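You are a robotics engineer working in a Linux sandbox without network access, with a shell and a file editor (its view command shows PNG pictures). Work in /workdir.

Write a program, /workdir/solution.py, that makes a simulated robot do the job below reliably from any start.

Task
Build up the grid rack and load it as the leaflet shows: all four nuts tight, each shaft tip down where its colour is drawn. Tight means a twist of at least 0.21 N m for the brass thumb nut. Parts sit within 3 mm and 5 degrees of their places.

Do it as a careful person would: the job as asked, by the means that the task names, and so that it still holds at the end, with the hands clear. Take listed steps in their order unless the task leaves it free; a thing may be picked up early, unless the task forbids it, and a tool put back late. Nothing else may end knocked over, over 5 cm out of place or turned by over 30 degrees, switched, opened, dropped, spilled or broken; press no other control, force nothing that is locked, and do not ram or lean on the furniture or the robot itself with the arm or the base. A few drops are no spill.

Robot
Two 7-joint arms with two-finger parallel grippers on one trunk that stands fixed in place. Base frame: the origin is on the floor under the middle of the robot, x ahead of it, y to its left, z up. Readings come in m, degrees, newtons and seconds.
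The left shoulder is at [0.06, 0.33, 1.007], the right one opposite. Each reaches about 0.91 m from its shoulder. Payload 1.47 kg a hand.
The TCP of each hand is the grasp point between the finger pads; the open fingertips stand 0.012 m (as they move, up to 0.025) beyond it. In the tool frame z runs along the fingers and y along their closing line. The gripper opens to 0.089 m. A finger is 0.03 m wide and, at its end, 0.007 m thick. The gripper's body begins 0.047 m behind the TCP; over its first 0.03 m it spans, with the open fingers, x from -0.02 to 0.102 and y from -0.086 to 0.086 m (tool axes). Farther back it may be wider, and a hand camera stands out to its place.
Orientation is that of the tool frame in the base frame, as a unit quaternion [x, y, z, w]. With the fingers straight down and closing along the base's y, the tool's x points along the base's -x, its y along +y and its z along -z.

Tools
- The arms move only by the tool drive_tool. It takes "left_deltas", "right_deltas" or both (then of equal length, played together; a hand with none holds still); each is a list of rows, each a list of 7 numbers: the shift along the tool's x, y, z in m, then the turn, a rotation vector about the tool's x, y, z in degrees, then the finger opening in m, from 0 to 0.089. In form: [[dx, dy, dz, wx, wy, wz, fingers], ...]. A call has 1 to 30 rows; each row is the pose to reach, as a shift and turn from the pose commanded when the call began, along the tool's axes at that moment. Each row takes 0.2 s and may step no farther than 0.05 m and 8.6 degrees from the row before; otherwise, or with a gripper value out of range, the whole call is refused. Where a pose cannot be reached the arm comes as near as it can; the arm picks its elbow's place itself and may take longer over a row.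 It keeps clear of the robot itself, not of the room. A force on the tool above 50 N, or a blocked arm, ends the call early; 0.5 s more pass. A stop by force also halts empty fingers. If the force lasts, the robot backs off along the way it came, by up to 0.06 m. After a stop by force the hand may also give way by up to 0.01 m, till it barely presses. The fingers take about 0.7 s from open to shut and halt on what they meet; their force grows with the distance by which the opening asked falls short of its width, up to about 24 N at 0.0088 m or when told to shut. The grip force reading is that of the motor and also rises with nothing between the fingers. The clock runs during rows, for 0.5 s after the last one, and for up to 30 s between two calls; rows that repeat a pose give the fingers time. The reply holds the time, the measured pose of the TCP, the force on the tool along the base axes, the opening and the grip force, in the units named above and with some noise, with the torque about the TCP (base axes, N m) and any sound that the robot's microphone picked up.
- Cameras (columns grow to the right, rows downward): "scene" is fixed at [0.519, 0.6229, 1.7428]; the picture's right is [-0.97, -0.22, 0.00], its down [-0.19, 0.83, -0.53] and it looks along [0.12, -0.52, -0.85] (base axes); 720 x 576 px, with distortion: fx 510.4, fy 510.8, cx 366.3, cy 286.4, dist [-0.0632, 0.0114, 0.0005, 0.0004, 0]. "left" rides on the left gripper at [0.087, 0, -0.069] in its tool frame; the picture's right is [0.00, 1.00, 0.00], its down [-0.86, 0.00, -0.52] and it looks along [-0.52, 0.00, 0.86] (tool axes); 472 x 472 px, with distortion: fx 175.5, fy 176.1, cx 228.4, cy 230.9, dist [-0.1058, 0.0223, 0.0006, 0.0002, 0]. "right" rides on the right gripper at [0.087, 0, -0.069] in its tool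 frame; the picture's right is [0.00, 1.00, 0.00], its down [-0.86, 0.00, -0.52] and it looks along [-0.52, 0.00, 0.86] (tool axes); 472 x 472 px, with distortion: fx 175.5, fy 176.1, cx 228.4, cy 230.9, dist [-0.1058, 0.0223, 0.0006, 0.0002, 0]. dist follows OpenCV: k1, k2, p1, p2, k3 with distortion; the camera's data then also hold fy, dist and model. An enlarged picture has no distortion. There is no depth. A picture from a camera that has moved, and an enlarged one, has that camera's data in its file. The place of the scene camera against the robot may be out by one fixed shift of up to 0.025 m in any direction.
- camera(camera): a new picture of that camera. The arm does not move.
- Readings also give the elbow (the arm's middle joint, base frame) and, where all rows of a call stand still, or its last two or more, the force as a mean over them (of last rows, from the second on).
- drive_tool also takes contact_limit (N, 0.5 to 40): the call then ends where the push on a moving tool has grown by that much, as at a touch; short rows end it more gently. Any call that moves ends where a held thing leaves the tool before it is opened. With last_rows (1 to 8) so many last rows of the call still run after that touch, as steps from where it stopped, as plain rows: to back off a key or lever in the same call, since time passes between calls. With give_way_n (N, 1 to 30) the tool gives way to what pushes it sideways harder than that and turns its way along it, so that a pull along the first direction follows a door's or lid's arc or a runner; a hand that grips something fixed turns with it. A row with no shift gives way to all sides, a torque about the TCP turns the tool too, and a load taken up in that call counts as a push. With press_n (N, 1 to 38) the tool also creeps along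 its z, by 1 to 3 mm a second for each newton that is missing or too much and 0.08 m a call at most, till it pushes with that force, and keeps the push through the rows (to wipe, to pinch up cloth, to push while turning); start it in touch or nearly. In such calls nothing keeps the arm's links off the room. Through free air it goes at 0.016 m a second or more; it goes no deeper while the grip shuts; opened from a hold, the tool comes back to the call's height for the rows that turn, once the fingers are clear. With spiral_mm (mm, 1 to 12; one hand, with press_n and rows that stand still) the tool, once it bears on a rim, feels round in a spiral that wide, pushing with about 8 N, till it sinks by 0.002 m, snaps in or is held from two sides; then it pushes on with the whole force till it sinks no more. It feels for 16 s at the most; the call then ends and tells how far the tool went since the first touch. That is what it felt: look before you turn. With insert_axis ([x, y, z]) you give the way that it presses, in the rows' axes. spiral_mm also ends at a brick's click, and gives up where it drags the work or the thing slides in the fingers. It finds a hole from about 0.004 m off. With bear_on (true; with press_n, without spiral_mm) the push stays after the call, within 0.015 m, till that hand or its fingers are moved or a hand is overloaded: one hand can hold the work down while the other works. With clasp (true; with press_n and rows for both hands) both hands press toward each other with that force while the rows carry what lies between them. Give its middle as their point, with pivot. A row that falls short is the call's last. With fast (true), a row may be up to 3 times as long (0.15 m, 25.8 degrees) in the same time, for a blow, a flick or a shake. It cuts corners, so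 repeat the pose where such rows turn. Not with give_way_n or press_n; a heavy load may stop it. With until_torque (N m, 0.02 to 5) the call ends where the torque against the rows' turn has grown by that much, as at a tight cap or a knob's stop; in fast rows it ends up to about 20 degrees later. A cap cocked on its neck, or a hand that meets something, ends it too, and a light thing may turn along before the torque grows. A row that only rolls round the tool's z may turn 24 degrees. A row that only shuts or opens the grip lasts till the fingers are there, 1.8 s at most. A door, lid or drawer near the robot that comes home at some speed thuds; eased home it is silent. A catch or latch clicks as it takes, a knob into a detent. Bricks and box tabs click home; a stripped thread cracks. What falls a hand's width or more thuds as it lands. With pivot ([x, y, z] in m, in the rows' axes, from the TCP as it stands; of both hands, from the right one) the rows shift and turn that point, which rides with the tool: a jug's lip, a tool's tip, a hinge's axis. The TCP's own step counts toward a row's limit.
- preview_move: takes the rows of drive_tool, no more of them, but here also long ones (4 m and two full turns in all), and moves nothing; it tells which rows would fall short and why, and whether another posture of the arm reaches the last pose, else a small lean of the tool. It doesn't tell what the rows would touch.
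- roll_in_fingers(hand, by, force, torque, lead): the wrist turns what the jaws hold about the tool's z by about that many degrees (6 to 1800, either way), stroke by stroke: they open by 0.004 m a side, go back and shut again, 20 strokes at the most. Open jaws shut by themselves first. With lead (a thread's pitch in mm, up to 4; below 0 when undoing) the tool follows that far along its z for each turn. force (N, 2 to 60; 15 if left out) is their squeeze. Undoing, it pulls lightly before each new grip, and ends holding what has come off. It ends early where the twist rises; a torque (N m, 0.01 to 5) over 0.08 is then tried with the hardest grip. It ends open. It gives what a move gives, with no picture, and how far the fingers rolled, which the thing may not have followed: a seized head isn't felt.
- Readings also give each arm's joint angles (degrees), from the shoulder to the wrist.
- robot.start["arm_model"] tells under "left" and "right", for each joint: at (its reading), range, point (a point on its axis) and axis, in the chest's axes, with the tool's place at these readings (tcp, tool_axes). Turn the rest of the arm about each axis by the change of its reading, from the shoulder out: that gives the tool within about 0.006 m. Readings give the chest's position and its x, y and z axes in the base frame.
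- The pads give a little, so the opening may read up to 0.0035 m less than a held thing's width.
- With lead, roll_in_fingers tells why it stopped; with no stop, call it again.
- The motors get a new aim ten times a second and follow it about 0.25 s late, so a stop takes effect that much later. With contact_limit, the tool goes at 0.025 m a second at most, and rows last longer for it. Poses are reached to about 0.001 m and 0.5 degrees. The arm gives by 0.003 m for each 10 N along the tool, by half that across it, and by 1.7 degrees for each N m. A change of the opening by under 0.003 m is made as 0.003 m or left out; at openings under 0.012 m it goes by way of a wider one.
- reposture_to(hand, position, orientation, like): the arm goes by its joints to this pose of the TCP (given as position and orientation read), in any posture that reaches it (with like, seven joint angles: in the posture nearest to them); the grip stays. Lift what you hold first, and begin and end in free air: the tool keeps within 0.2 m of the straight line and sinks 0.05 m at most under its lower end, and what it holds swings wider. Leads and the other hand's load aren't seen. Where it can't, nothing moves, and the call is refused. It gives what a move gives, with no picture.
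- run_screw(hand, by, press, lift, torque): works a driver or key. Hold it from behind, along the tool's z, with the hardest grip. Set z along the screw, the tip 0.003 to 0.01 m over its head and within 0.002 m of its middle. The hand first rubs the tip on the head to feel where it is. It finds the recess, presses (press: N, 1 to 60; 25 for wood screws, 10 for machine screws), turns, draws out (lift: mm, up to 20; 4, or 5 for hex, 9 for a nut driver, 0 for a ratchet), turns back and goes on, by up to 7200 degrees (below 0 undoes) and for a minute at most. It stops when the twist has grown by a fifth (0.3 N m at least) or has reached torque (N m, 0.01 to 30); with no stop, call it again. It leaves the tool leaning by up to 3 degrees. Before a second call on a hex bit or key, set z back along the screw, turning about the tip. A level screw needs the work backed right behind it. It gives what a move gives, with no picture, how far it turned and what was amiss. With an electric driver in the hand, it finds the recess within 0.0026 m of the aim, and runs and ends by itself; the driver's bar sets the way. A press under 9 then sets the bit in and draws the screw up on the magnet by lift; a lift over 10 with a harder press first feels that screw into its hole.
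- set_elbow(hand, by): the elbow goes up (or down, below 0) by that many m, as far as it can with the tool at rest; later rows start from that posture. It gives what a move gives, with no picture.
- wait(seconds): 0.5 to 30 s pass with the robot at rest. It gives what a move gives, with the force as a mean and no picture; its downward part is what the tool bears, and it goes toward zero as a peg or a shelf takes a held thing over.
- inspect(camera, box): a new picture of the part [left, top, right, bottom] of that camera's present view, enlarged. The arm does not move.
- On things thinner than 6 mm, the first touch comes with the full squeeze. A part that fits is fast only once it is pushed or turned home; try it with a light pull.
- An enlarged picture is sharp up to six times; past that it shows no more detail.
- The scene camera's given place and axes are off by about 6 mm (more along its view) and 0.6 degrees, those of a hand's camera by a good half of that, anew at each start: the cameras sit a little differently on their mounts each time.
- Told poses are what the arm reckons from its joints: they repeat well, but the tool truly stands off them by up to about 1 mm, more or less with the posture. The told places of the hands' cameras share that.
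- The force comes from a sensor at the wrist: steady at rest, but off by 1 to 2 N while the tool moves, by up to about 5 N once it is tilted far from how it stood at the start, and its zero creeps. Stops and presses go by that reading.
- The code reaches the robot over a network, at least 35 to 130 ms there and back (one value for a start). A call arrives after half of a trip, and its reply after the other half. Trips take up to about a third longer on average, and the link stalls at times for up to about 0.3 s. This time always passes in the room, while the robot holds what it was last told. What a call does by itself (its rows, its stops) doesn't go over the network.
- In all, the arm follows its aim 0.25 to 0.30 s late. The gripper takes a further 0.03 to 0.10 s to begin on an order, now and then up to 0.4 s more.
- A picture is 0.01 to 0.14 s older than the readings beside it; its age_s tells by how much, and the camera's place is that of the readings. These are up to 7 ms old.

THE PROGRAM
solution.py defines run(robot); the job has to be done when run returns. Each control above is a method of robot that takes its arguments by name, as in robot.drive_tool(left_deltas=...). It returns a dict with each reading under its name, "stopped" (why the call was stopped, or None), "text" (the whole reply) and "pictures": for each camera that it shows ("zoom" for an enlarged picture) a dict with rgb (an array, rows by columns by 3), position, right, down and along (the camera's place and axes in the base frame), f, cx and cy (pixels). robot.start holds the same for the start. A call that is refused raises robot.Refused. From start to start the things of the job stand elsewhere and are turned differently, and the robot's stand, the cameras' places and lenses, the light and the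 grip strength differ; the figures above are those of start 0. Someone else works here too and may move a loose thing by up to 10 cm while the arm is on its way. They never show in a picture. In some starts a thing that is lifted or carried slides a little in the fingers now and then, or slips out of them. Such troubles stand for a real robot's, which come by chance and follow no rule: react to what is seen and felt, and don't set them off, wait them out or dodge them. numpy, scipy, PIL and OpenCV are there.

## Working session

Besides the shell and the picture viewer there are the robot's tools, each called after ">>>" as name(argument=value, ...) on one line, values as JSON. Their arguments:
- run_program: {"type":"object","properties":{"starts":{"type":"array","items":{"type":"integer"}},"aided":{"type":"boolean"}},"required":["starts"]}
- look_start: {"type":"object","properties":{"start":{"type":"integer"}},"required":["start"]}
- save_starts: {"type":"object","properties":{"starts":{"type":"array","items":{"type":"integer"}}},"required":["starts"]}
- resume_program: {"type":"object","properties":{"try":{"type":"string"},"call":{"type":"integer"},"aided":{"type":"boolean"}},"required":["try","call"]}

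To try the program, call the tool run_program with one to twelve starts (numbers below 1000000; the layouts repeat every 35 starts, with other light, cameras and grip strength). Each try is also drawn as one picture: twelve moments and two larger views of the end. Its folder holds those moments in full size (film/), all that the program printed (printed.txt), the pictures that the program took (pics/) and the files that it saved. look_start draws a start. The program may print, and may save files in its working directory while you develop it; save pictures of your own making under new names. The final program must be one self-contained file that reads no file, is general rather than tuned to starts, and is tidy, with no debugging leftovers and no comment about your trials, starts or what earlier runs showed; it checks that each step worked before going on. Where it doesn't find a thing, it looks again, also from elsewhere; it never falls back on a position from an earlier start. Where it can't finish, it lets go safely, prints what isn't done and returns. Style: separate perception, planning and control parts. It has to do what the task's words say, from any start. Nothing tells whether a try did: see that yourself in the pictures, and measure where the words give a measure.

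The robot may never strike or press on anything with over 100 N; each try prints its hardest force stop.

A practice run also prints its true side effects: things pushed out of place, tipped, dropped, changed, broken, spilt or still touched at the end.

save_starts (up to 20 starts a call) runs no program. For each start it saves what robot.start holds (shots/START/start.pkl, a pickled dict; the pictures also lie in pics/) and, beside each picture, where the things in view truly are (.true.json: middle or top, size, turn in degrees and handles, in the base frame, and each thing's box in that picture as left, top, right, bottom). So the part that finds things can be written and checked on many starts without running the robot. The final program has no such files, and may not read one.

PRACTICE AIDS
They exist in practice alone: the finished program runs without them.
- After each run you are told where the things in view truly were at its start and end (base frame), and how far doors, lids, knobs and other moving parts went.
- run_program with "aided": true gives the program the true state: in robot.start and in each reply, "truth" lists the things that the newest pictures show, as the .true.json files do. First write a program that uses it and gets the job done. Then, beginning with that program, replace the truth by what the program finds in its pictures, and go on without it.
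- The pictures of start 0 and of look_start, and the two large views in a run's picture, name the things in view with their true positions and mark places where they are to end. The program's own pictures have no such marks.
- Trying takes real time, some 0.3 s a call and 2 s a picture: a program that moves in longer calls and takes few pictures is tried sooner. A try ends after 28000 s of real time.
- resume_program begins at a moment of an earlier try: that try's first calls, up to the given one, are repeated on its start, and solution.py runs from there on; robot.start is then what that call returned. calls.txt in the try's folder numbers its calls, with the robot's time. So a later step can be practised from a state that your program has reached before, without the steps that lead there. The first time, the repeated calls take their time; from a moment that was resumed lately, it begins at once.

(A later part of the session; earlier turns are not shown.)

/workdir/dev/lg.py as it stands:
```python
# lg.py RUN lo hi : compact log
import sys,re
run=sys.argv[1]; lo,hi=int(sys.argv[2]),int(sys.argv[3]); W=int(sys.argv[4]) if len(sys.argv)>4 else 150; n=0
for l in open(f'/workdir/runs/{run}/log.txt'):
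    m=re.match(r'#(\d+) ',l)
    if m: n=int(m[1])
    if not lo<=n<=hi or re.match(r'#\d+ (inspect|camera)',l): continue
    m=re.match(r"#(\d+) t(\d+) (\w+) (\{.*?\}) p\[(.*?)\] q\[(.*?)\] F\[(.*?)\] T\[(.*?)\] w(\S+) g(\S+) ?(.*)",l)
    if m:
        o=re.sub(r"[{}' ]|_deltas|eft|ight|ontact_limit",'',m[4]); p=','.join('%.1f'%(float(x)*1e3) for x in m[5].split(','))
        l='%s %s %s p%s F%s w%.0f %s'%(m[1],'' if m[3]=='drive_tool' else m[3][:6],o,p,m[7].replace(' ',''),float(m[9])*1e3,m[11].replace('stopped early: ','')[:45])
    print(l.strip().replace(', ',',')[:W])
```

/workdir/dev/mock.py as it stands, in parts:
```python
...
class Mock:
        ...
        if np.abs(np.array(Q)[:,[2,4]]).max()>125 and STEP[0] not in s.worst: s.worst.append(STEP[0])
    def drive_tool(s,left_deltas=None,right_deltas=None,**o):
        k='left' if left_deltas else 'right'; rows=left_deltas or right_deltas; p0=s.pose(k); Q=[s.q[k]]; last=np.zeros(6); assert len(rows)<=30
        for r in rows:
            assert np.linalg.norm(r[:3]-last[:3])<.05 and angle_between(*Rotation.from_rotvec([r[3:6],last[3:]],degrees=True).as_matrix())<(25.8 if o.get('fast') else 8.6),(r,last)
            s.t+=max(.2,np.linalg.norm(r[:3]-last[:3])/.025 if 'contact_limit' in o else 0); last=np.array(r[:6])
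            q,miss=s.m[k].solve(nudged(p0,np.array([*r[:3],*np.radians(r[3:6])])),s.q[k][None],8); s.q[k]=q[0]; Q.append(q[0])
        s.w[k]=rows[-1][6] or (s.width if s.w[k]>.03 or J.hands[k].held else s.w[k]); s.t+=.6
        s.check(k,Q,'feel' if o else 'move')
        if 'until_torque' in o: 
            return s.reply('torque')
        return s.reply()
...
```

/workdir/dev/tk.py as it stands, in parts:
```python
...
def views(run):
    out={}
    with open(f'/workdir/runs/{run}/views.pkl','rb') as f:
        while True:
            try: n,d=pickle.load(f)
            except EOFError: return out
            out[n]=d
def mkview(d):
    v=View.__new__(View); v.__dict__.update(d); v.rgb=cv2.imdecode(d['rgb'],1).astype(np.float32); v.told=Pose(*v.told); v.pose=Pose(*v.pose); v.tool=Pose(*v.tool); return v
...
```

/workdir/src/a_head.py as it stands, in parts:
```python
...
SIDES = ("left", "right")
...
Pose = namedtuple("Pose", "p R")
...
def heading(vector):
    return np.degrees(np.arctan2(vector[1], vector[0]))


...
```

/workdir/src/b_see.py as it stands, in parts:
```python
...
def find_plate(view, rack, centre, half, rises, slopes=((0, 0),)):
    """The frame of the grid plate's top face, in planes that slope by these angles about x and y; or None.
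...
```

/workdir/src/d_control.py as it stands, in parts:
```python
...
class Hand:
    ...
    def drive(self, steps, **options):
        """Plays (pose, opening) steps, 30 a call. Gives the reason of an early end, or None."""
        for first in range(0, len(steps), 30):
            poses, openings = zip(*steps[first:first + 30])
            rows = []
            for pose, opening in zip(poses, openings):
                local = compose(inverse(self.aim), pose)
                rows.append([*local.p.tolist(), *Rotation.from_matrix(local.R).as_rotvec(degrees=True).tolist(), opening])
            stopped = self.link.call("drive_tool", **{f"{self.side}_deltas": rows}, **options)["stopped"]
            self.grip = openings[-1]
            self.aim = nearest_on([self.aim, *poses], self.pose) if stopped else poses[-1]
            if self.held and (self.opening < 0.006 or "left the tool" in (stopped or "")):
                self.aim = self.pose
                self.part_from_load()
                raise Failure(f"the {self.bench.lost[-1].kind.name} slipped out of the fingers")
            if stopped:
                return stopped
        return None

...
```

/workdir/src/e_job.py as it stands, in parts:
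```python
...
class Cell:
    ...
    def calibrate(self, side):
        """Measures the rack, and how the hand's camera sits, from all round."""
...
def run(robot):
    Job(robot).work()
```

```bash
cd /workdir; sed -n 59,200p runs/040_start381/log.txt | cut -c1-230 | sed 's/drive_tool //; s/left_deltas/l/'
```

```text
== install [spacer [0.074 -0.119 0.106] method]
>> arrived  -> False 0.0s
>> arrived  -> False 0.0s
>> workable  -> [G(left P([583.3,289.3,836.5] z[0.784,0.0,-0.621]) sp12.1 m11.6) [P([583.3,289.3,881.5] z[0.784,0.0,-0.621]) P([583.3,289.3,836.5] z[0.784,0.0,-0.621]) P([583.3,289.3,881.5] z[0.784,0.0,-0.621]) P([768.2,-25.2,1013
== pick [space[583.3, 289.3, 797.5] ax[0.0, 0.0, 1.0] G(left P([583.3, 289.3, 836.5] z[0.784, 0.0, -0.621]) sp12.1 m11.6)]
#46 t81 {'l': 1} p[0.5748, 0.3853, 1.0441] q[-11, -10, 4, 124, 0, 41, 0] F[0.5, 0.1, 0.0] T[-0.02, 0.07, 0.0] w0.0449 g0.0 
#47 t83 {'l': 5} p[0.5753, 0.3854, 1.079] q[-10, -11, 4, 119, 1, 47, 0] F[0.4, 0.3, -0.3] T[-0.04, 0.05, -0.01] w0.0449 g0.0 
#48 t85 reposture_to {'hand': 'left'} p[0.5833, 0.2891, 1.0785] q[-28, -21, 36, 141, 33, 6, -20] F[0.9, -0.2, -0.1] T[0.02, 0.08, 0.03] w0.0449 g0.0 
#49 t87 {'l': 9} p[0.5832, 0.2904, 0.8817] q[-12, 14, 24, 150, 21, -36, -15] F[0.4, -0.1, -0.2] T[0.01, 0.03, 0.01] w0.0449 g0.1 
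#50 inspect {'camera': 'left', 'box': [155, 222, 301, 368]}
>> refit [space[583.3, 289.3, 797.5] ax[0.0, 0.0, 1.0]] -> space[582.5,288.8,797.5] ax[0.0,0.0,1.0] 0.1s
#51 t89 {'l': 4} p[0.5823, 0.2895, 0.8815] q[-12, 14, 24, 150, 21, -37, -14] F[0.5, 0.3, -0.4] T[-0.03, 0.0, -0.02] w0.0449 g0.1 
#52 t90 {'l': 4} p[0.5827, 0.2884, 0.8816] q[-12, 14, 24, 150, 21, -36, -15] F[0.2, 0.2, -0.2] T[-0.03, 0.01, -0.01] w0.0449 g0.1 
#53 t93 {'l': 10, 'contact_limit': 4.0} p[0.5829, 0.2887, 0.8367] q[-12, 24, 23, 149, 18, -46, -14] F[0.9, 0.1, -0.2] T[-0.02, 0.06, 0.01] w0.0449 g0.1 
#54 t94 {'l': 1} p[0.583, 0.2911, 0.8361] q[-11, 24, 22, 149, 18, -46, -15] F[0.2, 2.7, -0.1] T[0.17, 0.0, 0.0] w0.0228 g28.0 
#55 t96 {'l': 9} p[0.5829, 0.2882, 0.8784] q[-12, 15, 24, 150, 20, -38, -14] F[0.3, 0.1, -1.1] T[-0.02, 0.02, -0.01] w0.0228 g28.5 
== present [Hand partial]
#56 t104 {'l': 30} p[0.7526, 0.0724, 0.8832] q[19, 40, 7, 101, 28, -14, -28] F[0.2, 0.0, -0.9] T[-0.01, 0.03, 0.0] w0.0223 g27.9 
#57 t108 {'l': 18} p[0.7696, -0.0229, 1.0122] q[39, 38, -14, 82, 28, 10, -20] F[0.1, -0.2, -1.1] T[0.01, 0.0, 0.03] w0.0223 g27.4 
#58 inspect {'camera': 'left', 'box': [184, 257, 274, 347]}
>> find_end_on  -> space[767.3,-26.2,975.7] ax[0.001,-0.001,1.0] 0.1s
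#59 inspect {'camera': 'left', 'box': [199, 243, 258, 302]}
>> locate [[795.0, -38.6, 904.5]] -> [793.3,-42.8,904.5] 0.0s
#60 t111 {'l': 6} p[0.7954, -0.0353, 1.0063] q[38, 45, -15, 72, 27, 14, -18] F[0.5, -0.4, -1.1] T[0.03, 0.04, 0.03] w0.0223 g27.8 
#61 t112 {'l': 4} p[0.7957, -0.0354, 0.9995] q[38, 45, -14, 72, 27, 12, -18] F[0.5, -0.2, -0.1] T[0.01, 0.01, 0.02] w0.0223 g28.1 
#62 t114 {'l': 4} p[0.7957, -0.0354, 0.9995] q[38, 45, -14, 72, 27, 12, -18] F[0.6, -0.3, 2.2] T[0.01, 0.05, 0.03] w0.0223 g27.7 
#63 t115 {'l': 4} p[0.7956, -0.0354, 0.9995] q[38, 45, -14, 72, 27, 12, -18] F[0.4, -0.2, 3.5] T[0.01, 0.08, 0.02] w0.0223 g28.1 
#64 t116 {'l': 8, 'contact_limit': 4.0} p[0.7955, -0.0353, 0.9995] q[38, 45, -14, 72, 27, 12, -18] F[1.0, -0.5, 1.6] T[0.0, 0.04, 0.02] w0.0223 g27.9 stopped in row 4 (left hand): CONTACT
#65 t118 {'l': 4} p[0.7956, -0.0358, 0.9995] q[38, 45, -15, 72, 27, 13, -18] F[0.4, 1.1, 2.6] T[0.08, 0.06, 0.0] w0.0223 g28.1 
#66 t119 {'l': 4} p[0.7972, -0.037, 0.9994] q[37, 46, -14, 71, 27, 14, -18] F[-0.6, 0.5, 3.8] T[0.08, 0.18, 0.02] w0.0223 g28.0 
#67 t120 {'l': 4} p[0.7971, -0.0367, 0.9994] q[37, 46, -14, 72, 27, 13, -18] F[-0.8, 0.1, 4.4] T[-0.02, 0.14, -0.01] w0.0223 g28.3 
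#68 t122 {'l': 4} p[0.7967, -0.0366, 0.9994] q[38, 46, -15, 72, 27, 12, -18] F[-1.1, 0.3, 4.7] T[0.01, 0.25, -0.02] w0.0223 g27.0 
#69 t123 {'l': 8, 'contact_limit': 4.0} p[0.7969, -0.0369, 0.9994] q[38, 46, -15, 72, 27, 12, -17] F[1.0, -0.1, 1.5] T[0.0, 0.05, -0.02] w0.0223 g28.0 stopped in row 4 (left hand): CONTACT
#70 t125 {'l': 4} p[0.7976, -0.0358, 0.9995] q[37, 46, -14, 72, 27, 13, -18] F[0.0, -1.3, 2.7] T[-0.07, 0.15, 0.01] w0.0223 g28.2 
#71 t126 {'l': 4} p[0.7952, -0.0338, 0.9995] q[38, 45, -15, 73, 27, 12, -18] F[1.5, -0.5, 3.2] T[-0.03, -0.08, 0.03] w0.0223 g27.5 
#72 t128 {'l': 4} p[0.7943, -0.0336, 0.9995] q[37, 45, -14, 73, 27, 12, -19] F[1.9, -0.4, 3.7] T[-0.01, -0.09, 0.03] w0.0223 g27.8 
#73 t129 {'l': 4} p[0.7941, -0.0336, 0.9995] q[37, 45, -14, 73, 27, 12, -18] F[1.8, 0.5, 4.5] T[0.07, -0.03, 0.01] w0.0223 g27.9 
#74 t130 {'l': 8, 'contact_limit': 4.0} p[0.7936, -0.0335, 0.9995] q[37, 44, -14, 73, 27, 13, -18] F[1.0, 0.2, 1.7] T[0.09, 0.04, 0.03] w0.0223 g27.0 stopped in row 4 (left hand): CONTACT
#75 t132 {'l': 4} p[0.7916, -0.0363, 0.9995] q[37, 44, -14, 73, 27, 13, -18] F[1.0, -0.1, 2.9] T[0.07, 0.02, 0.03] w0.0223 g28.4 
#76 t133 {'l': 4} p[0.7965, -0.0362, 0.9996] q[37, 45, -14, 72, 27, 13, -18] F[-0.8, -0.6, 4.3] T[-0.02, 0.22, 0.01] w0.0223 g27.6 
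#77 t134 {'l': 4} p[0.7973, -0.0346, 0.9996] q[37, 45, -14, 72, 27, 13, -18] F[-0.1, -1.3, 4.4] T[-0.13, 0.13, -0.01] w0.0223 g27.7 
#78 t136 {'l': 4} p[0.7972, -0.0346, 0.9996] q[37, 45, -14, 72, 27, 12, -18] F[-0.2, -1.4, 5.4] T[-0.09, 0.14, 0.02] w0.0223 g28.1 
#79 t137 {'l': 8, 'contact_limit': 4.0} p[0.7973, -0.0344, 0.9996] q[37, 45, -14, 72, 26, 13, -18] F[0.0, -1.4, 1.9] T[-0.05, 0.09, 0.04] w0.0223 g28.3 stopped in row 4 (left hand): CONTACT
#80 t139 {'l': 4} p[0.7986, -0.0324, 0.9995] q[36, 45, -14, 72, 26, 13, -18] F[0.2, -0.7, 2.9] T[-0.03, 0.12, 0.03] w0.0223 g27.9 
#81 t140 {'l': 4} p[0.7965, -0.0325, 0.9995] q[37, 45, -14, 73, 26, 12, -18] F[1.6, 0.0, 3.0] T[0.0, -0.02, 0.0] w0.0223 g28.1 
#82 t142 {'l': 4} p[0.7961, -0.0323, 0.9994] q[37, 45, -14, 73, 26, 12, -18] F[1.8, 0.9, 3.9] T[0.1, -0.03, 0.02] w0.0223 g27.8 
#83 t143 {'l': 4} p[0.7947, -0.0341, 0.9996] q[37, 45, -14, 73, 27, 12, -18] F[1.2, 0.7, 4.5] T[0.05, -0.05, 0.01] w0.0223 g28.1 
#84 t144 {'l': 8, 'contact_limit': 4.0} p[0.7938, -0.0343, 0.9996] q[37, 44, -13, 74, 26, 12, -18] F[1.5, 0.8, 0.8] T[0.0, 0.2, -0.1] w0.0223 g28.2 stopped in row 4 (left hand): CONTACT
#85 t146 {'l': 4} p[0.7939, -0.036, 0.9995] q[37, 45, -14, 72, 26, 13, -18] F[-0.7, -0.3, 2.9] T[0.07, 0.15, 0.04] w0.0223 g28.1 
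#86 t147 {'l': 4} p[0.7937, -0.0359, 0.9995] q[37, 45, -14, 73, 26, 13, -18] F[-0.1, -0.1, 3.2] T[0.05, 0.1, 0.03] w0.0223 g27.4 
#87 t149 {'l': 4} p[0.7943, -0.0366, 0.9994] q[38, 45, -14, 73, 26, 12, -17] F[-1.0, 0.7, 4.7] T[0.1, 0.2, 0.01] w0.0223 g28.2 
#88 t150 {'l': 4} p[0.7939, -0.0364, 0.9994] q[37, 45, -13, 73, 26, 11, -18] F[0.1, 0.2, 5.1] T[0.02, 0.13, 0.0] w0.0223 g27.9 
#89 t152 {'l': 8, 'contact_limit': 4.0} p[0.7942, -0.0362, 0.9994] q[37, 45, -14, 73, 26, 12, -17] F[1.1, -0.5, 1.2] T[0.0, 0.01, 0.02] w0.0223 g27.8 stopped in row 5 (left hand): CONTACT
#90 t153 {'l': 4} p[0.7943, -0.037, 0.9994] q[37, 45, -14, 72, 26, 13, -17] F[1.0, 0.0, 2.6] T[0.08, 0.07, 0.02] w0.0223 g27.9 
#91 t154 {'l': 4} p[0.7954, -0.0382, 0.9966] q[37, 46, -14, 72, 26, 13, -17] F[0.9, -1.5, -1.3] T[-0.05, 0.01, 0.04] w0.0223 g27.6 
#92 t156 {'l': 4} p[0.7953, -0.0369, 0.9994] q[37, 45, -14, 72, 26, 13, -17] F[0.4, -0.2, -0.7] T[0.03, 0.07, 0.02] w0.0223 g27.6 
#93 t157 {'l': 4} p[0.7962, -0.0371, 0.9995] q[37, 45, -13, 72, 26, 12, -18] F[0.4, -0.1, 1.4] T[-0.01, 0.06, 0.01] w0.0223 g27.7 
#94 t159 {'l': 8, 'contact_limit': 4.0} p[0.7955, -0.0377, 0.9982] q[37, 45, -13, 72, 26, 12, -18] F[-0.2, -1.3, -0.1] T[-0.07, 0.09, 0.04] w0.0223 g28.0 stopped in row 4 (left hand): CONTACT
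#95 t160 {'l': 4} p[0.7955, -0.0379, 0.9991] q[37, 45, -14, 72, 26, 12, -16] F[0.6, -0.2, -1.0] T[0.02, 0.07, -0.01] w0.0223 g27.9 
#96 t161 {'l': 4} p[0.7994, -0.0369, 0.9995] q[37, 46, -14, 71, 25, 13, -17] F[0.4, -0.2, -0.2] T[0.02, 0.08, 0.01] w0.0223 g28.0 
#97 t163 {'l': 4} p[0.7993, -0.0367, 0.9995] q[36, 46, -13, 71, 26, 13, -17] F[0.3, 0.0, 1.9] T[0.06, 0.04, 0.04] w0.0223 g27.8 
#98 t164 {'l': 4} p[0.7995, -0.0371, 0.9995] q[36, 46, -14, 71, 26, 13, -17] F[0.7, 0.8, 3.1] T[0.07, 0.03, 0.01] w0.0223 g28.2 
#99 t166 {'l': 8, 'contact_limit': 4.0} p[0.799, -0.037, 0.9995] q[36, 46, -13, 71, 26, 13, -17] F[0.6, -0.1, 1.4] T[0.02, 0.03, 0.03] w0.0223 g28.0 stopped in row 4 (left hand): CONTACT
#100 t167 {'l': 4} p[0.7989, -0.0382, 0.9996] q[37, 46, -14, 71, 26, 13, -17] F[1.4, -0.5, 2.5] T[0.07, 0.01, 0.06] w0.0223 g28.0 
#101 t168 {'l': 4} p[0.7917, -0.0345, 0.9995] q[37, 44, -13, 74, 26, 11, -18] F[2.0, -0.7, 3.7] T[0.0, 0.02, 0.01] w0.0223 g27.9 
#102 t170 {'l': 4} p[0.7919, -0.0344, 0.9995] q[37, 44, -13, 74, 26, 12, -17] F[0.4, -1.7, 4.2] T[-0.13, 0.0, 0.03] w0.0223 g27.9 
#103 t171 {'l': 4} p[0.7915, -0.0338, 0.9997] q[37, 44, -13, 74, 26, 12, -17] F[0.3, -1.3, 5.0] T[-0.14, 0.06, -0.02] w0.0223 g27.8 
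#104 t173 {'l': 8, 'contact_limit': 4.0} p[0.7907, -0.0336, 0.9996] q[37, 44, -13, 75, 26, 11, -17] F[0.8, -1.2, 2.3] T[-0.08, 0.07, 0.01] w0.0223 g27.7 stopped in row 4 (left hand): CONTACT
#105 t174 {'l': 4} p[0.7922, -0.0322, 0.9996] q[37, 44, -14, 74, 25, 12, -17] F[-0.5, -0.3, 2.6] T[-0.04, 0.08, 0.02] w0.0223 g27.9 
#106 t176 {'l': 4} p[0.7986, -0.0349, 0.9995] q[37, 46, -14, 71, 25, 13, -16] F[-1.0, 0.3, 3.8] T[0.03, 0.17, 0.01] w0.0223 g28.0 
#107 t177 {'l': 4} p[0.8008, -0.0354, 0.9995] q[36, 46, -13, 71, 25, 13, -17] F[-1.1, 0.5, 4.7] T[0.1, 0.22, 0.02] w0.0223 g27.6 
#108 t178 {'l': 4} p[0.8003, -0.0352, 0.9995] q[36, 46, -12, 71, 26, 12, -18] F[0.9, -0.8, 5.1] T[-0.01, 0.07, 0.03] w0.0223 g28.0 
#109 t180 {'l': 8, 'contact_limit': 4.0} p[0.7999, -0.0347, 0.9994] q[36, 46, -12, 71, 25, 13, -18] F[0.8, -0.3, 1.8] T[0.0, 0.04, 0.02] w0.0223 g27.2 stopped in row 4 (left hand): CONTACT
#110 t181 {'l': 4} p[0.799, -0.0349, 0.9996] q[36, 46, -14, 71, 25, 14, -16] F[0.6, -0.4, 2.5] T[-0.02, 0.04, 0.02] w0.0223 g28.0 
#111 t183 {'l': 4} p[0.7934, -0.0323, 0.9994] q[36, 44, -13, 74, 25, 11, -17] F[1.1, 0.0, 3.6] T[0.02, 0.02, 0.02] w0.0223 g27.7 
#112 t184 {'l': 4} p[0.7935, -0.0324, 0.9994] q[36, 44, -12, 74, 25, 12, -18] F[1.1, -0.3, 3.9] T[-0.05, 0.02, -0.01] w0.0223 g27.3 
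#113 t186 {'l': 4} p[0.7935, -0.0324, 0.9994] q[36, 44, -12, 74, 25, 12, -18] F[0.9, -0.3, 4.1] T[-0.05, -0.02, 0.01] w0.0223 g28.1 
#114 t187 {'l': 8, 'contact_limit': 4.0} p[0.7934, -0.0324, 0.9994] q[36, 44, -12, 74, 25, 12, -18] F[0.8, -0.3, 1.4] T[-0.01, -0.02, 0.03] w0.0223 g27.5 stopped in row 4 (left hand): CONTACT
#115 t188 {'l': 4} p[0.7936, -0.0323, 0.9994] q[37, 44, -13, 74, 25, 12, -16] F[1.3, 0.1, 2.4] T[0.0, -0.06, 0.02] w0.0223 g27.9 
#116 t190 {'l': 4} p[0.7913, -0.0349, 0.9995] q[37, 44, -13, 74, 25, 12, -17] F[0.4, 0.0, 3.6] T[0.1, -0.01, 0.08] w0.0223 g27.5 
#117 t191 {'l': 4} p[0.7913, -0.0351, 0.9995] q[37, 44, -13, 74, 25, 12, -17] F[-0.3, 0.9, 4.8] T[0.16, 0.08, 0.07] w0.0223 g28.0 
#118 t192 {'l': 4} p[0.7917, -0.0359, 0.9994] q[37, 44, -13, 74, 25, 11, -17] F[-0.7, 1.5, 5.5] T[0.17, 0.09, 0.03] w0.0223 g27.6 
#119 t194 {'l': 8, 'contact_limit': 4.0} p[0.7915, -0.0361, 0.9994] q[36, 44, -12, 74, 25, 11, -17] F[1.1, -0.1, 1.8] T[0.05, 0.02, 0.03] w0.0223 g28.1 stopped in row 5 (left hand): CONTACT
#120 t196 {'l': 4} p[0.7919, -0.0365, 0.9994] q[37, 44, -13, 74, 25, 12, -17] F[0.8, -0.4, 2.8] T[-0.04, -0.03, 0.01] w0.0223 g27.6 
#121 t197 {'l': 4} p[0.7971, -0.0393, 0.9962] q[36, 46, -13, 71, 24, 13, -16] F[-2.0, -1.1, -1.1] T[-0.08, 0.25, 0.01] w0.0223 g27.8 
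#122 t198 {'l': 4} p[0.7989, -0.0383, 0.9998] q[37, 46, -14, 71, 24, 12, -15] F[0.3, -1.0, -0.8] T[0.08, 0.06, 0.1] w0.0223 g28.1 
#123 t200 {'l': 4} p[0.7985, -0.0389, 0.9995] q[36, 46, -13, 71, 24, 13, -16] F[0.7, -0.4, 1.3] T[0.0, 0.06, 0.01] w0.0223 g27.9 
#124 t202 {'l': 8, 'contact_limit': 4.0} p[0.7967, -0.0391, 0.9836] q[36, 46, -12, 72, 25, 11, -17] F[-0.3, -1.5, -0.6] T[-0.1, 0.1, 0.01] w0.0223 g28.2 
#125 t208 {'l': 24, 'contact_limit': 7.0} p[0.7958, -0.0393, 0.871] q[31, 56, -3, 73, 25, -2, -21] F[-3.7, -1.1, 0.8] T[0.06, 0.02, 0.05] w0.0223 g27.2 stopped in row 24 (left hand): CONTACT
#126 t210 {'l': 1} p[0.7958, -0.0392, 0.871] q[31, 56, -3, 74, 25, -2, -21] F[0.3, 0.0, 0.1] T[-0.01, 0.05, 0.0] w0.0449 g0.1 
#127 t212 {'l': 8} p[0.7947, -0.0392, 0.9309] q[34, 50, -7, 75, 24, 4, -19] F[0.1, -0.1, -0.1] T[0.0, 0.01, 0.03] w0.0449 g0.0 
#128 inspect {'camera': 'left', 'box': [196, 270, 255, 329]}
>> find_top [spacer [795.0, -38.6, 884.5]] -> [793.5,-42.2,887.7] 0.1s
>> arrived  -> True 0.2s
== install [spacer [0.074 0.119 0.106] method]
>> arrived  -> False 0.0s
>> arrived  -> False 0.0s
>> workable  -> [G(left P([583.0,354.2,836.5] z[0.772,0.136,-0.621]) sp15.0 m11.6) [P([583.0,354.2,881.5] z[0.772,0.136,-0.621]) P([583.0,354.2,836.5] z[0.772,0.136,-0.621]) P([583.0,354.2,881.5] z[0.772,0.136,-0.621]) P([762.0,20
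== pick [space[583.0, 354.2, 797.5] ax[0.0, 0.0, 1.0] G(left P([583.0, 354.2, 836.5] z[0.772, 0.136, -0.621]) sp15.0 m11.6)]
#129 t218 {'l': 21} p[0.582, 0.3543, 0.8812] q[48, 18, -48, 152, 0, -34, 17] F[0.0, 0.0, -0.2] T[-0.02, -0.02, 0.0] w0.0449 g0.0 
#130 inspect {'camera': 'left', 'box': [153, 222, 300, 368]}
>> refit [space[583.0, 354.2, 797.5] ax[0.0, 0.0, 1.0]] -> space[583.2,354.3,797.5] ax[0.0,0.0,1.0] 0.1s
#131 t220 {'l': 4} p[0.5831, 0.3543, 0.8813] q[47, 18, -48, 151, 0, -34, 17] F[0.0, -0.1, -0.1] T[-0.01, 0.02, 0.02] w0.0449 g0.1 
#132 t222 {'l': 9, 'contact_limit': 4.0} p[0.5837, 0.3538, 0.8361] q[40, 28, -41, 150, -3, -42, 24] F[0.3, 0.1, 0.1] T[-0.03, 0.06, 0.01] w0.0449 g0.0 
#133 t224 {'l': 1} p[0.5835, 0.3562, 0.8359] q[40, 28, -42, 150, -3, -41, 24] F[-0.6, 3.1, -0.1] T[0.12, 0.04, -0.05] w0.0223 g27.8 
#134 t226 {'l': 9} p[0.5833, 0.354, 0.878] q[46, 18, -47, 151, 0, -34, 17] F[0.2, 0.4, -1.4] T[-0.05, -0.03, -0.03] w0.0223 g27.7 
== present [Hand partial]
#135 t233 {'l': 30} p[0.7535, 0.2108, 1.0141] q[-1, 20, 8, 108, -27, 1, 23] F[0.0, 0.6, -0.5] T[-0.06, 0.06, -0.03] w0.0223 g28.1 
#136 t235 {'l': 5} p[0.763, 0.2064, 1.0141] q[-2, 22, 10, 105, -26, 2, 22] F[-0.1, -0.1, -1.0] T[0.0, 0.0, 0.04] w0.0223 g28.1 
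#137 inspect {'camera': 'left', 'box': [183, 257, 273, 348]}
>> find_end_on  -> space[762.2,203.2,978.3] ax[0.002,-0.005,1.0] 0.1s
#138 inspect {'camera': 'left', 'box': [200, 242, 259, 301]}
>> locate [[791.6, 199.3, 904.5]] -> [794.5,195.6,904.5] 0.0s
#139 t237 {'l': 6} p[0.7906, 0.2023, 1.0058] q[-1, 28, 10, 98, -26, 3, 21] F[0.1, -0.2, -1.2] T[0.0, 0.0, 0.03] w0.0223 g27.9 
#140 t238 {'l': 4} p[0.7908, 0.2035, 0.9986] q[-1, 28, 9, 99, -26, 2, 21] F[0.4, 0.4, 1.4] T[0.0, -0.01, 0.02] w0.0223 g28.0 
#141 t240 {'l': 4} p[0.7908, 0.2033, 0.9986] q[-1, 28, 9, 99, -26, 2, 21] F[-0.2, 1.0, 3.0] T[0.07, 0.05, 0.03] w0.0223 g27.7 
#142 t241 {'l': 4} p[0.7908, 0.2032, 0.9986] q[0, 28, 9, 99, -26, 2, 21] F[-0.8, 1.5, 4.2] T[0.07, 0.1, 0.0] w0.0223 g28.2 
#143 t243 {'l': 8, 'contact_limit': 4.0} p[0.7908, 0.2031, 0.9986] q[-1, 28, 9, 99, -26, 2, 21] F[0.2, 0.1, 0.7] T[-0.01, -0.05, 0.04] w0.0223 g27.9 stopped in row 4 (left hand): CONTACT
#144 t244 {'l': 4} p[0.7907, 0.2021, 0.9987] q[0, 28, 8, 98, -26, 2, 22] F[0.2, 0.4, 2.6] T[-0.01, 0.01, 0.01] w0.0223 g28.3 
#145 t246 {'l': 4} p[0.7918, 0.2019, 0.9986] q[0, 29, 9, 98, -26, 3, 21] F[-1.4, 0.2, 4.0] T[-0.03, 0.15, 0.01] w0.0223 g27.6 
#146 t247 {'l': 4} p[0.7927, 0.2026, 0.9987] q[-1, 29, 10, 98, -26, 2, 21] F[-1.8, 0.1, 5.0] T[0.01, 0.17, 0.04] w0.0223 g28.0 
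#147 t248 {'l': 4} p[0.793, 0.202, 0.9986] q[0, 29, 9, 98, -26, 2, 21] F[-1.9, 0.3, 5.5] T[-0.04, 0.16, 0.0] w0.0223 g28.5 
!! install the spacer did not go in
== install [spacer [0.074 0.119 0.106] method]
== present [Hand partial]
#148 t251 {'l': 8} p[0.7617, 0.209, 1.006] q[-1, 23, 9, 106, -26, 1, 22] F[0.0, 0.1, -1.0] T[-0.02, 0.02, -0.01] w0.0223 g27.7 
#149 t252 {'l': 4} p[0.7609, 0.2082, 1.0091] q[-2, 22, 10, 106, -26, 0, 21] F[0.1, 0.2, -0.7] T[-0.03, 0.05, -0.02] w0.0223 g28.0 
#150 inspect {'camera': 'left', 'box': [185, 252, 278, 345]}
>> find_end_on  -> space[760.1,205.0,973.4] ax[0.004,0.0,1.0] 0.2s
#151 inspect {'camera': 'left', 'box': [201, 240, 260, 299]}
>> locate [[791.6, 199.3, 904.5]] -> [794.5,195.8,904.5] 0.0s
#152 t255 {'l': 6} p[0.7908, 0.2026, 1.0061] q[-1, 28, 10, 98, -25, 3, 20] F[-0.1, 0.1, -1.1] T[-0.03, -0.02, 0.0] w0.0223 g27.6 
#153 t256 {'l': 4} p[0.7902, 0.2031, 0.9987] q[0, 28, 8, 99, -26, 1, 21] F[0.9, 0.4, 1.2] T[-0.04, -0.02, -0.01] w0.0223 g27.2 
#154 t257 {'l': 4} p[0.7914, 0.2027, 0.9988] q[0, 29, 9, 99, -26, 2, 21] F[-0.5, 0.9, 3.2] T[-0.02, 0.01, -0.02] w0.0223 g27.9 
#155 t259 {'l': 4} p[0.7909, 0.2027, 0.9988] q[0, 28, 8, 99, -26, 1, 21] F[1.1, 0.4, 3.7] T[-0.02, -0.07, 0.0] w0.0223 g28.3 
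#156 t260 {'l': 8, 'contact_limit': 4.0} p[0.7909, 0.2026, 0.9988] q[-1, 28, 10, 99, -25, 2, 20] F[0.4, 0.2, 1.1] T[-0.06, -0.02, -0.02] w0.0223 g28.5 stopped in row 3 (left hand): CONTACT
#157 t262 {'l': 4} p[0.791, 0.2024, 0.9988] q[-1, 28, 10, 98, -25, 3, 20] F[0.8, -0.5, 2.7] T[-0.07, -0.04, 0.01] w0.0223 g28.1 
#158 t263 {'l': 4} p[0.7914, 0.2025, 0.9988] q[0, 29, 9, 98, -26, 2, 20] F[-1.4, 0.3, 4.1] T[-0.05, 0.16, -0.02] w0.0223 g28.3 
#159 t264 {'l': 4} p[0.7925, 0.2023, 0.9987] q[-1, 29, 9, 98, -26, 2, 20] F[-1.4, 0.0, 4.9] T[-0.05, 0.18, 0.0] w0.0223 g27.7 
#160 t266 {'l': 4} p[0.7928, 0.2023, 0.9987] q[0, 29, 9, 98, -26, 2, 20] F[-2.1, 0.3, 5.8] T[-0.03, 0.21, -0.01] w0.0223 g28.1 
!! install the spacer did not go in
== unload [Hand]
```

```bash
cd /workdir; cat > dev/t44.py <<'EOF'
exec(open('/workdir/dev/tk.py').read())
import sys
from multiprocessing import Pool
def one(run):
    V=views(run); o=''; n=int(run.split('start')[1]); L=open(f'/workdir/runs/{run}/log.txt').read(); D={}
    pl=[float(x) for x in re.findall(r'>> find_plate.*?P\(\[(.*?),(.*?),',L)[0]]; c=np.array([round((pl[0]-730)/50)*50+720,round((pl[1]-310)/50)*50-20,781])
    for side in SIDES:
        ks=[int(m[1]) for m in re.finditer(r"#(\d+) inspect \{'camera': '%s'"%side,L)][:6]; D[side]=[V[k] for k in ks]
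        vs=[mkview(V[k]) for k in ks]; mount,rack,q=calibrate(vs,Pose(*V[ks[-1]]['rack']))
        o+=' | %s %s yaw%5.2f q%.2f m%s %s'%(side[0],(rack.p*1e3-c).round(1),heading(rack.R[:,0]),q,(mount[:3]*1e3).round(1),np.degrees(mount[3:]).round(2))
    D['c']=c/1e3; pickle.dump(D,open(f'/tmp/cal_{run}.pkl','wb'))
    return run[-3:]+o
np.set_printoptions(sign=' ',floatmode='maxprec_equal')
with Pool(8) as p:
    for o in p.map(one,sorted(os.path.basename(r) for r in glob.glob('/workdir/runs/040_*')+glob.glob('/workdir/runs/038_*'))): print(o)
EOF
OMP_NUM_THREADS=1 python dev/t44.py; nproc; sed -n 405,417p src/c_plan.py; sed -n 345,368p src/c_plan.py
```

```text
t23 | l [ 0.6 -1.6  1.6] yaw-0.17 q0.87 m[ 3.4  1.4  0.2] [-0.40  0.10  0.68] | r [ 1.2  1.0 -0.9] yaw-0.08 q0.90 m[ 0.7 -3.0  0.5] [-0.07  0.36  0.18]
t24 | l [ 1.0 -1.1 -1.7] yaw-0.09 q0.89 m[-1.6 -2.8  3.0] [ 0.02  0.12  0.21] | r [ 0.6 -0.6 -0.4] yaw-0.13 q0.95 m[-1.4  0.6 -0.2] [ 0.13 -0.47 -0.24]
t25 | l [-1.2 -0.9 -1.1] yaw 0.13 q0.97 m[ 1.5 -2.1 -2.7] [-0.11 -0.01  0.18] | r [ 0.1 -0.7 -0.9] yaw 0.05 q0.89 m[ 0.7 -1.0 -7.9] [ 0.07  0.01  0.35]
t26 | l [-0.7 -0.3 -1.5] yaw-0.03 q0.86 m[-0.7 -0.4 -2.8] [-0.06 -0.28 -0.20] | r [-1.5  0.4 -0.8] yaw 0.08 q0.85 m[ 0.0 -1.2 -4.8] [-0.36 -0.10  0.20]
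t27 | l [-0.7  0.0 -0.8] yaw 0.06 q0.90 m[-1.8 -4.6 -5.8] [-0.27 -0.04 -0.19] | r [ 0.7 -0.7 -0.8] yaw 0.04 q0.93 m[ 0.5  2.2  0.7] [-0.36  0.17 -0.05]
t28 | l [ 0.9 -0.9 -1.0] yaw 0.12 q0.94 m[ 3.2 -2.5  2.2] [-0.29 -0.01 -0.18] | r [-0.6  0.6 -0.2] yaw 0.72 q0.88 m[ 2.5 -2.8  5.4] [ 0.17 -0.23 -0.60]
t29 | l [-0.9 -0.5 -1.1] yaw-0.02 q0.88 m[-2.6 -5.8 -1.4] [ 0.03 -0.14  0.05] | r [ 0.3 -2.4 -0.6] yaw-0.06 q0.87 m[ 2.4 -1.2  2.4] [-0.24 -0.14 -0.10]
t30 | l [-1.1  0.6 -1.1] yaw-0.01 q0.92 m[ 1.4  3.7  5.4] [-0.07  0.04 -0.09] | r [ 0.9 -0.1 -1.3] yaw-0.04 q0.90 m[-2.2  2.2 -7.3] [-0.22  0.21  0.01]
t31 | l [-0.8 -0.2 -1.0] yaw-0.58 q0.90 m[-2.2 -0.6 -3.0] [ 0.27  0.01  0.83] | r [ 0.2 -0.1 -0.4] yaw-0.07 q0.96 m[ 1.2 -2.1  5.2] [-0.52  0.11 -0.10]
t32 | l [ 1.2 -1.0 -1.4] yaw 0.14 q0.94 m[ 0.5 -1.0  4.0] [-0.11 -0.10 -0.08] | r [ 0.3 -0.9 -0.2] yaw-0.05 q0.92 m[ 3.1 -1.3  3.0] [ 0.24 -0.27  0.22]
t33 | l [-0.1 -1.1 -1.3] yaw 0.02 q0.96 m[ 2.1  1.9 -4.4] [-0.04  0.32  0.16] | r [-2.5  0.7 -0.9] yaw 0.01 q0.79 m[ 0.0 -1.9  1.0] [ 0.32  0.06  0.03]
t34 | l [ 0.7  0.0 -1.3] yaw-0.22 q0.86 m[ 1.2 -1.9 -2.9] [ 0.11  0.28  0.27] | r [-0.3  0.9 -0.9] yaw-0.01 q0.85 m[ 1.0 -0.0  0.3] [-0.04 -0.03  0.55]
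351 | l [-1.4  0.9 -0.7] yaw-0.01 q0.85 m[ 1.7  1.2  1.2] [ 0.34  0.25 -0.34] | r [ 0.2 -0.3 -0.9] yaw 0.05 q0.88 m[ 2.8 -2.2 -2.5] [-0.01  0.27  0.06]
355 | l [ 0.1  0.4 -2.3] yaw-0.77 q0.94 m[-4.1  3.3  5.8] [-0.22  0.08  0.40] | r [-0.6 -2.0 -2.2] yaw-0.26 q0.91 m[ 3.7  0.6  2.8] [ 0.33 -0.04  0.22]
359 | l [-1.4 -1.6 -1.8] yaw-0.18 q0.90 m[ 2.0 -2.8 -3.4] [-0.24  0.42 -0.09] | r [ 0.1  0.7 -1.0] yaw-0.12 q0.85 m[ -7.0  -2.8 -10.8] [-0.23  0.19 -0.04]
362 | l [-1.1 -0.3 -2.0] yaw-0.04 q0.93 m[ 1.0 -1.2 -0.5] [-0.17  0.29  0.11] | r [ 0.3 -1.0 -0.8] yaw-0.01 q0.90 m[ 1.5  3.2  7.0] [-0.24  0.05 -0.12]
365 | l [-0.5 -0.0 -1.1] yaw 0.34 q0.93 m[ 1.9  3.0 -0.8] [-0.37  0.01 -0.02] | r [-0.1  0.6 -1.0] yaw-0.03 q0.90 m[ 4.1  1.0 -0.6] [ 0.10 -0.15 -0.26]
368 | l [-0.3  0.0 -1.4] yaw 0.12 q0.89 m[ 2.7 -2.1  3.1] [ 0.19 -0.03  0.02] | r [ 0.0 -1.7 -1.1] yaw 0.01 q0.94 m[ 0.1  0.4 -6.8] [-0.18 -0.13 -0.33]
372 | l [-0.2 -0.4 -1.4] yaw-0.40 q0.89 m[-1.7  0.4  3.0] [-0.01 -0.17  0.64] | r [-0.8  1.3 -1.2] yaw-0.21 q0.85 m[-0.3 -1.0 -4.2] [-0.21  0.55  0.12]
376 | l [ 0.6 -0.1 -0.8] yaw 0.39 q0.96 m[ 0.7 -3.4  5.6] [-0.03 -0.27 -0.20] | r [-0.5  2.5 -0.1] yaw 0.13 q0.96 m[-2.7 -0.9  5.9] [-0.44 -0.14 -0.19]
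379 | l [-1.2  0.4 -1.2] yaw-0.07 q0.90 m[ 0.5  1.2  6.2] [ 0.08  0.47 -0.31] | r [ 0.9 -1.5 -0.7] yaw-0.03 q0.88 m[ 1.6 -2.4  3.1] [-0.30  0.08 -0.30]
381 | l [-0.7 -0.7 -2.5] yaw 0.83 q0.86 m[ 1.8 -2.4  2.1] [ 0.33 -0.62 -0.82] | r [ 0.8 -0.4 -1.3] yaw 0.13 q0.84 m[ 1.8  2.3 -7.5] [ 0.03 -0.08  0.42]
383 | l [ 0.6  0.3 -1.4] yaw-0.04 q0.88 m[ 0.0  1.7 -4.4] [-0.19 -0.33 -0.02] | r [-1.2 -1.1 -0.7] yaw-0.06 q0.87 m[-1.9 -1.1  3.1] [ 0.03  0.09  0.16]
384 | l [ 0.1 -1.7 -0.8] yaw-0.38 q0.85 m[-1.5 -1.0  3.7] [ 0.23 -0.24  0.16] | r [ 1.2 -0.1 -0.8] yaw 0.01 q0.85 m[ 4.2  1.7 -1.6] [-0.04 -0.50 -0.03]
2
def viewpoint(model, target, swing, slant, distance, bench):
    """A free tool pose whose camera sees the target from about this far, slanting from straight down."""
    yaw = model.bearing(target) + swing
    lens = target + rotation(level(yaw - 90), slant) @ UP * distance
    for tilt in range(int(15 + slant), 66, 5):
        pose = tool_at(lens, yaw, tilt, CAMERA_IN_TOOL)
        if model.spare_reach(pose) > 0.03:
            break
    spheres = np.vstack([finger_spheres(FULL_OPENING), hand_spheres(FULL_OPENING)])
    poses = stacked([within_reach(model, shifted(pose, UP * rise)) for rise in np.arange(0, 0.25, 0.03)])
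    return among(poses, np.minimum(gaps(poses, spheres, bench.solids()), 0.03).argmax())


    def hover(self, part):
        """How high a round part would hover over what it rests on; below zero if sunk into it. It may stand in a cell."""
        points = skin(part)
        over_cells = np.linalg.norm(placed(inverse(self.rack), points)[:, None, :2] - CELLS, axis=2).min(1) < CELL_RADIUS
        gap = clearance(points[:, None], 0.0, self.obstacles())[~over_cells].min(initial=np.inf)
        return min(gap, points[:, 2].min() - self.table)

    def likeliest(self, candidates):
        """Of pairs of a quality and a newly seen part, the best that is no known part and rests on something."""
        rated = []
        for quality, part in candidates:
            misfit = 0.0 if part.kind.colour in SHAFTS else abs(self.hover(part))
            if misfit < 0.009 and part in apart(self.built + self.loose + [part]):
                rated.append((quality - 20 * max(0.0, misfit - 0.002), part))
        return max(rated, key=lambda entry: entry[0], default=(0.0, None))

    def settled(self, part):
        """A round part that is seen about on the table, laid right onto it."""
        if part.kind == NUT and abs(part.lean - 90) > 78:
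            axis = UP * np.sign(part.pose.R[2, 2])
            part = Part(NUT, pointing(part.middle + axis * NUT_HEIGHT / 2, axis))
        sunk = self.table - skin(part)[:, 2].min()
        return Part(part.kind, shifted(part.pose, UP * sunk)) if sunk > (-0.005 if part.kind == NUT else 0.0) else part
```

```bash
cd /workdir; for s in 362 383 384; do r=040_start$s; for a in $(awk '/^#/{n=substr($1,2)} /== insert_shaft/{m=n} /!! insert_shaft/{print m"-"n}' runs/$r/log.txt | head -1); do echo "--- $s $a"; python dev/lg.py $r $((${a%-*}-3)) $((${a#*-})) 130 | head -40; done; done
```

```text
--- 362 942-993
939  r:7 p648.4,-219.9,948.8 F1.4,2.3,-2.6 w60
== present [Hand function]
940  l:20 p678.1,1.3,1066.9 F0.9,0.0,-11.0 w43
>> find_swung  -> red s[678.2,1.3,990.7] ax[-0.02,-0.005,1.0] 0.1s
>> find_end_on  -> red s[679.2,1.5,986.0] ax[-0.02,-0.005,1.0] 0.1s
== insert_shaft [P([676.9,1.2,1070.3] z[0.666,-0.355,-0.655]) P([676.9,1.2,927.3] z[0.666,-0.355,-0.655])]
943  l:4 p676.3,1.0,1070.2 F0.9,-0.3,-10.7 w43
944  l:4 p677.3,1.7,1069.8 F0.8,-0.4,-10.7 w43
945  l:4 p677.2,1.2,1070.7 F0.9,-0.1,-10.6 w43
946  l:30,c:4.0 p676.6,1.3,1051.1 F0.7,0.3,-10.3 w43 stopped in row 12 (left hand): CONTACT
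947  l:24,c:4.0 p676.7,0.6,1004.3 F0.4,-0.1,-10.4 w43
948  l:4 p676.7,0.9,1004.3 F0.9,-0.5,-10.7 w43
949  l:12,c:5.0 p676.9,0.9,947.2 F0.8,-0.5,-10.2 w43
950  l:12,c:5.0 p676.5,1.2,934.1 F0.9,-0.5,-7.5 w43 stopped in row 10 (left hand): CONTACT
951  l:6 p676.8,1.0,946.9 F1.2,-0.3,-11.0 w43
952  l:4 p679.0,0.5,947.5 F0.5,-0.2,-10.7 w43
953  l:12,c:5.0 p678.9,0.2,934.1 F0.8,0.0,-8.2 w43 stopped in row 10 (left hand): CONTACT
954  l:6 p678.5,0.1,946.9 F0.7,-0.1,-10.7 w43
955  l:4 p674.9,2.3,947.2 F0.6,0.0,-10.9 w43
956  l:12,c:5.0 p675.1,2.3,943.0 F0.7,0.1,-6.6 w43 stopped in row 6 (left hand): CONTACT
957  l:4 p675.2,2.1,946.5 F0.7,-0.5,-10.7 w43
958  l:4 p678.4,2.2,947.3 F0.7,-0.3,-10.9 w43
959  l:12,c:5.0 p678.6,2.4,934.2 F0.8,-0.4,-7.1 w43 stopped in row 11 (left hand): CONTACT
960  l:6 p678.9,2.2,947.0 F0.7,-0.1,-10.5 w43
961  l:4 p676.9,2.6,946.7 F0.8,-0.2,-10.4 w43
962  l:4 p676.8,3.1,947.1 F0.9,-0.4,-10.5 w43
963  l:12,c:5.0 p676.2,3.9,943.2 F0.6,0.0,-6.6 w43 stopped in row 6 (left hand): CONTACT
964  l:4 p676.4,3.5,946.2 F1.0,-0.5,-10.7 w43
965  l:4 p675.8,0.4,947.7 F0.7,-0.1,-10.8 w43
966  l:4 p674.8,0.4,947.1 F0.8,-0.2,-10.7 w43
967  l:4 p675.2,0.1,947.4 F0.9,-0.6,-10.7 w43
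968  l:12,c:5.0 p675.3,-0.1,943.0 F1.3,-0.9,-7.1 w43 stopped in row 6 (left hand): CONTACT
969  l:4 p675.7,-0.3,946.5 F0.9,-0.5,-10.6 w43
970  l:4 p676.3,-0.7,948.2 F0.7,-0.3,-10.7 w43
971  l:4 p677.4,-1.1,946.8 F0.8,-0.5,-10.7 w43
972  l:4 p677.2,-0.6,947.4 F0.8,-0.5,-10.8 w43
973  l:12,c:5.0 p676.5,-0.5,942.9 F0.8,-0.9,-7.5 w43 stopped in row 6 (left hand): CONTACT
974  l:4 p676.6,-1.1,947.2 F1.0,-0.1,-11.0 w43
975  l:4 p680.2,-0.2,946.4 F0.5,-0.2,-11.1 w43
976  l:4 p680.7,-0.5,947.9 F0.6,-0.3,-11.0 w43
--- 383 1068-1079
1065  l:30 p728.5,29.5,1068.2 F0.0,-1.5,-9.5 w43
1066  l:4 p730.1,31.0,1066.4 F0.7,-0.5,-9.6 w43
>> find_swung  -> blue [732.1,30.4,990.7] ax[-0.007,-0.008,1.0] 0.1s
>> find_end_on  -> blue [730.2,31.8,987.6] ax[-0.007,-0.008,1.0] 0.1s
== insert_shaft [P([731.5,30.5,1069.8] z[0.694,-0.311,-0.649]) P([731.5,30.5,926.8] z[0.694,-0.311,-0.649])]
1069  l:4 p731.0,30.9,1070.3 F0.5,-0.3,-9.6 w43
1070  l:4 p731.1,30.1,1069.9 F0.6,-0.2,-9.6 w43
1071  l:4 p731.8,31.1,1069.5 F0.6,-0.3,-9.6 w43
1072  l:30,c:4.0 p731.5,30.2,1010.1 F0.6,-0.4,-9.7 w43
1073  l:3,c:4.0 p731.9,30.6,1004.3 F0.7,-0.3,-9.4 w43
1074  l:4 p731.9,30.7,1004.6 F0.6,-0.3,-9.5 w43
1075  l:12,c:5.0 p731.8,30.3,947.9 F0.9,-0.1,-7.7 w43
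1076  l:4 p731.6,30.3,947.9 F1.1,-0.1,-5.4 w43
1077  l:4 p731.5,30.0,947.9 F0.9,-0.6,-2.7 w43
1078  l:4 p730.7,30.5,948.0 F0.2,-0.7,0.9 w43
1079  l:16 p732.0,30.9,1065.3 F0.6,-0.3,-9.7 w43
!! insert_shaft the blue shaft did not go in
--- 384 778-788
775  r:6 p698.1,-221.4,949.6 F-1.0,0.5,-1.5 w60
== present [Hand function]
776  l:22 p812.0,0.1,1067.6 F0.6,-1.2,-8.9 w43
>> find_swung  -> red s[817.8,-2.7,991.0] ax[-0.022,0.0,1.0] 0.1s
>> find_end_on  -> red s[811.1,0.6,988.2] ax[-0.022,0.0,1.0] 0.1s
== insert_shaft [P([813.3,-1.8,1070.2] z[0.69,-0.303,-0.657]) P([813.3,-1.8,927.2] z[0.69,-0.303,-0.657])]
779  l:4 p813.8,-1.3,1070.5 F0.2,-1.4,-8.9 w43
780  l:4 p813.1,-1.9,1070.3 F0.4,-1.6,-8.8 w43
781  l:30,c:4.0 p813.3,-1.5,1012.0 F0.5,-1.5,-8.9 w43
782  l:4,c:4.0 p813.0,-1.4,1003.4 F0.5,-1.6,-8.9 w43
783  l:4 p813.1,-1.4,1003.6 F0.5,-1.6,-8.9 w43
784  l:12,c:5.0 p814.2,-1.9,949.2 F0.5,-1.6,-5.8 w43
785  l:4 p813.8,-1.8,949.2 F0.6,-1.5,-4.3 w43
786  l:4 p813.7,-1.7,949.2 F0.5,-1.9,0.4 w43
787  l:4 p811.4,-2.7,949.0 F-0.3,-1.7,3.3 w43
788  l:16 p813.6,-2.0,1065.7 F0.8,-1.6,-8.9 w43
!! insert_shaft the red shaft did not go in
```

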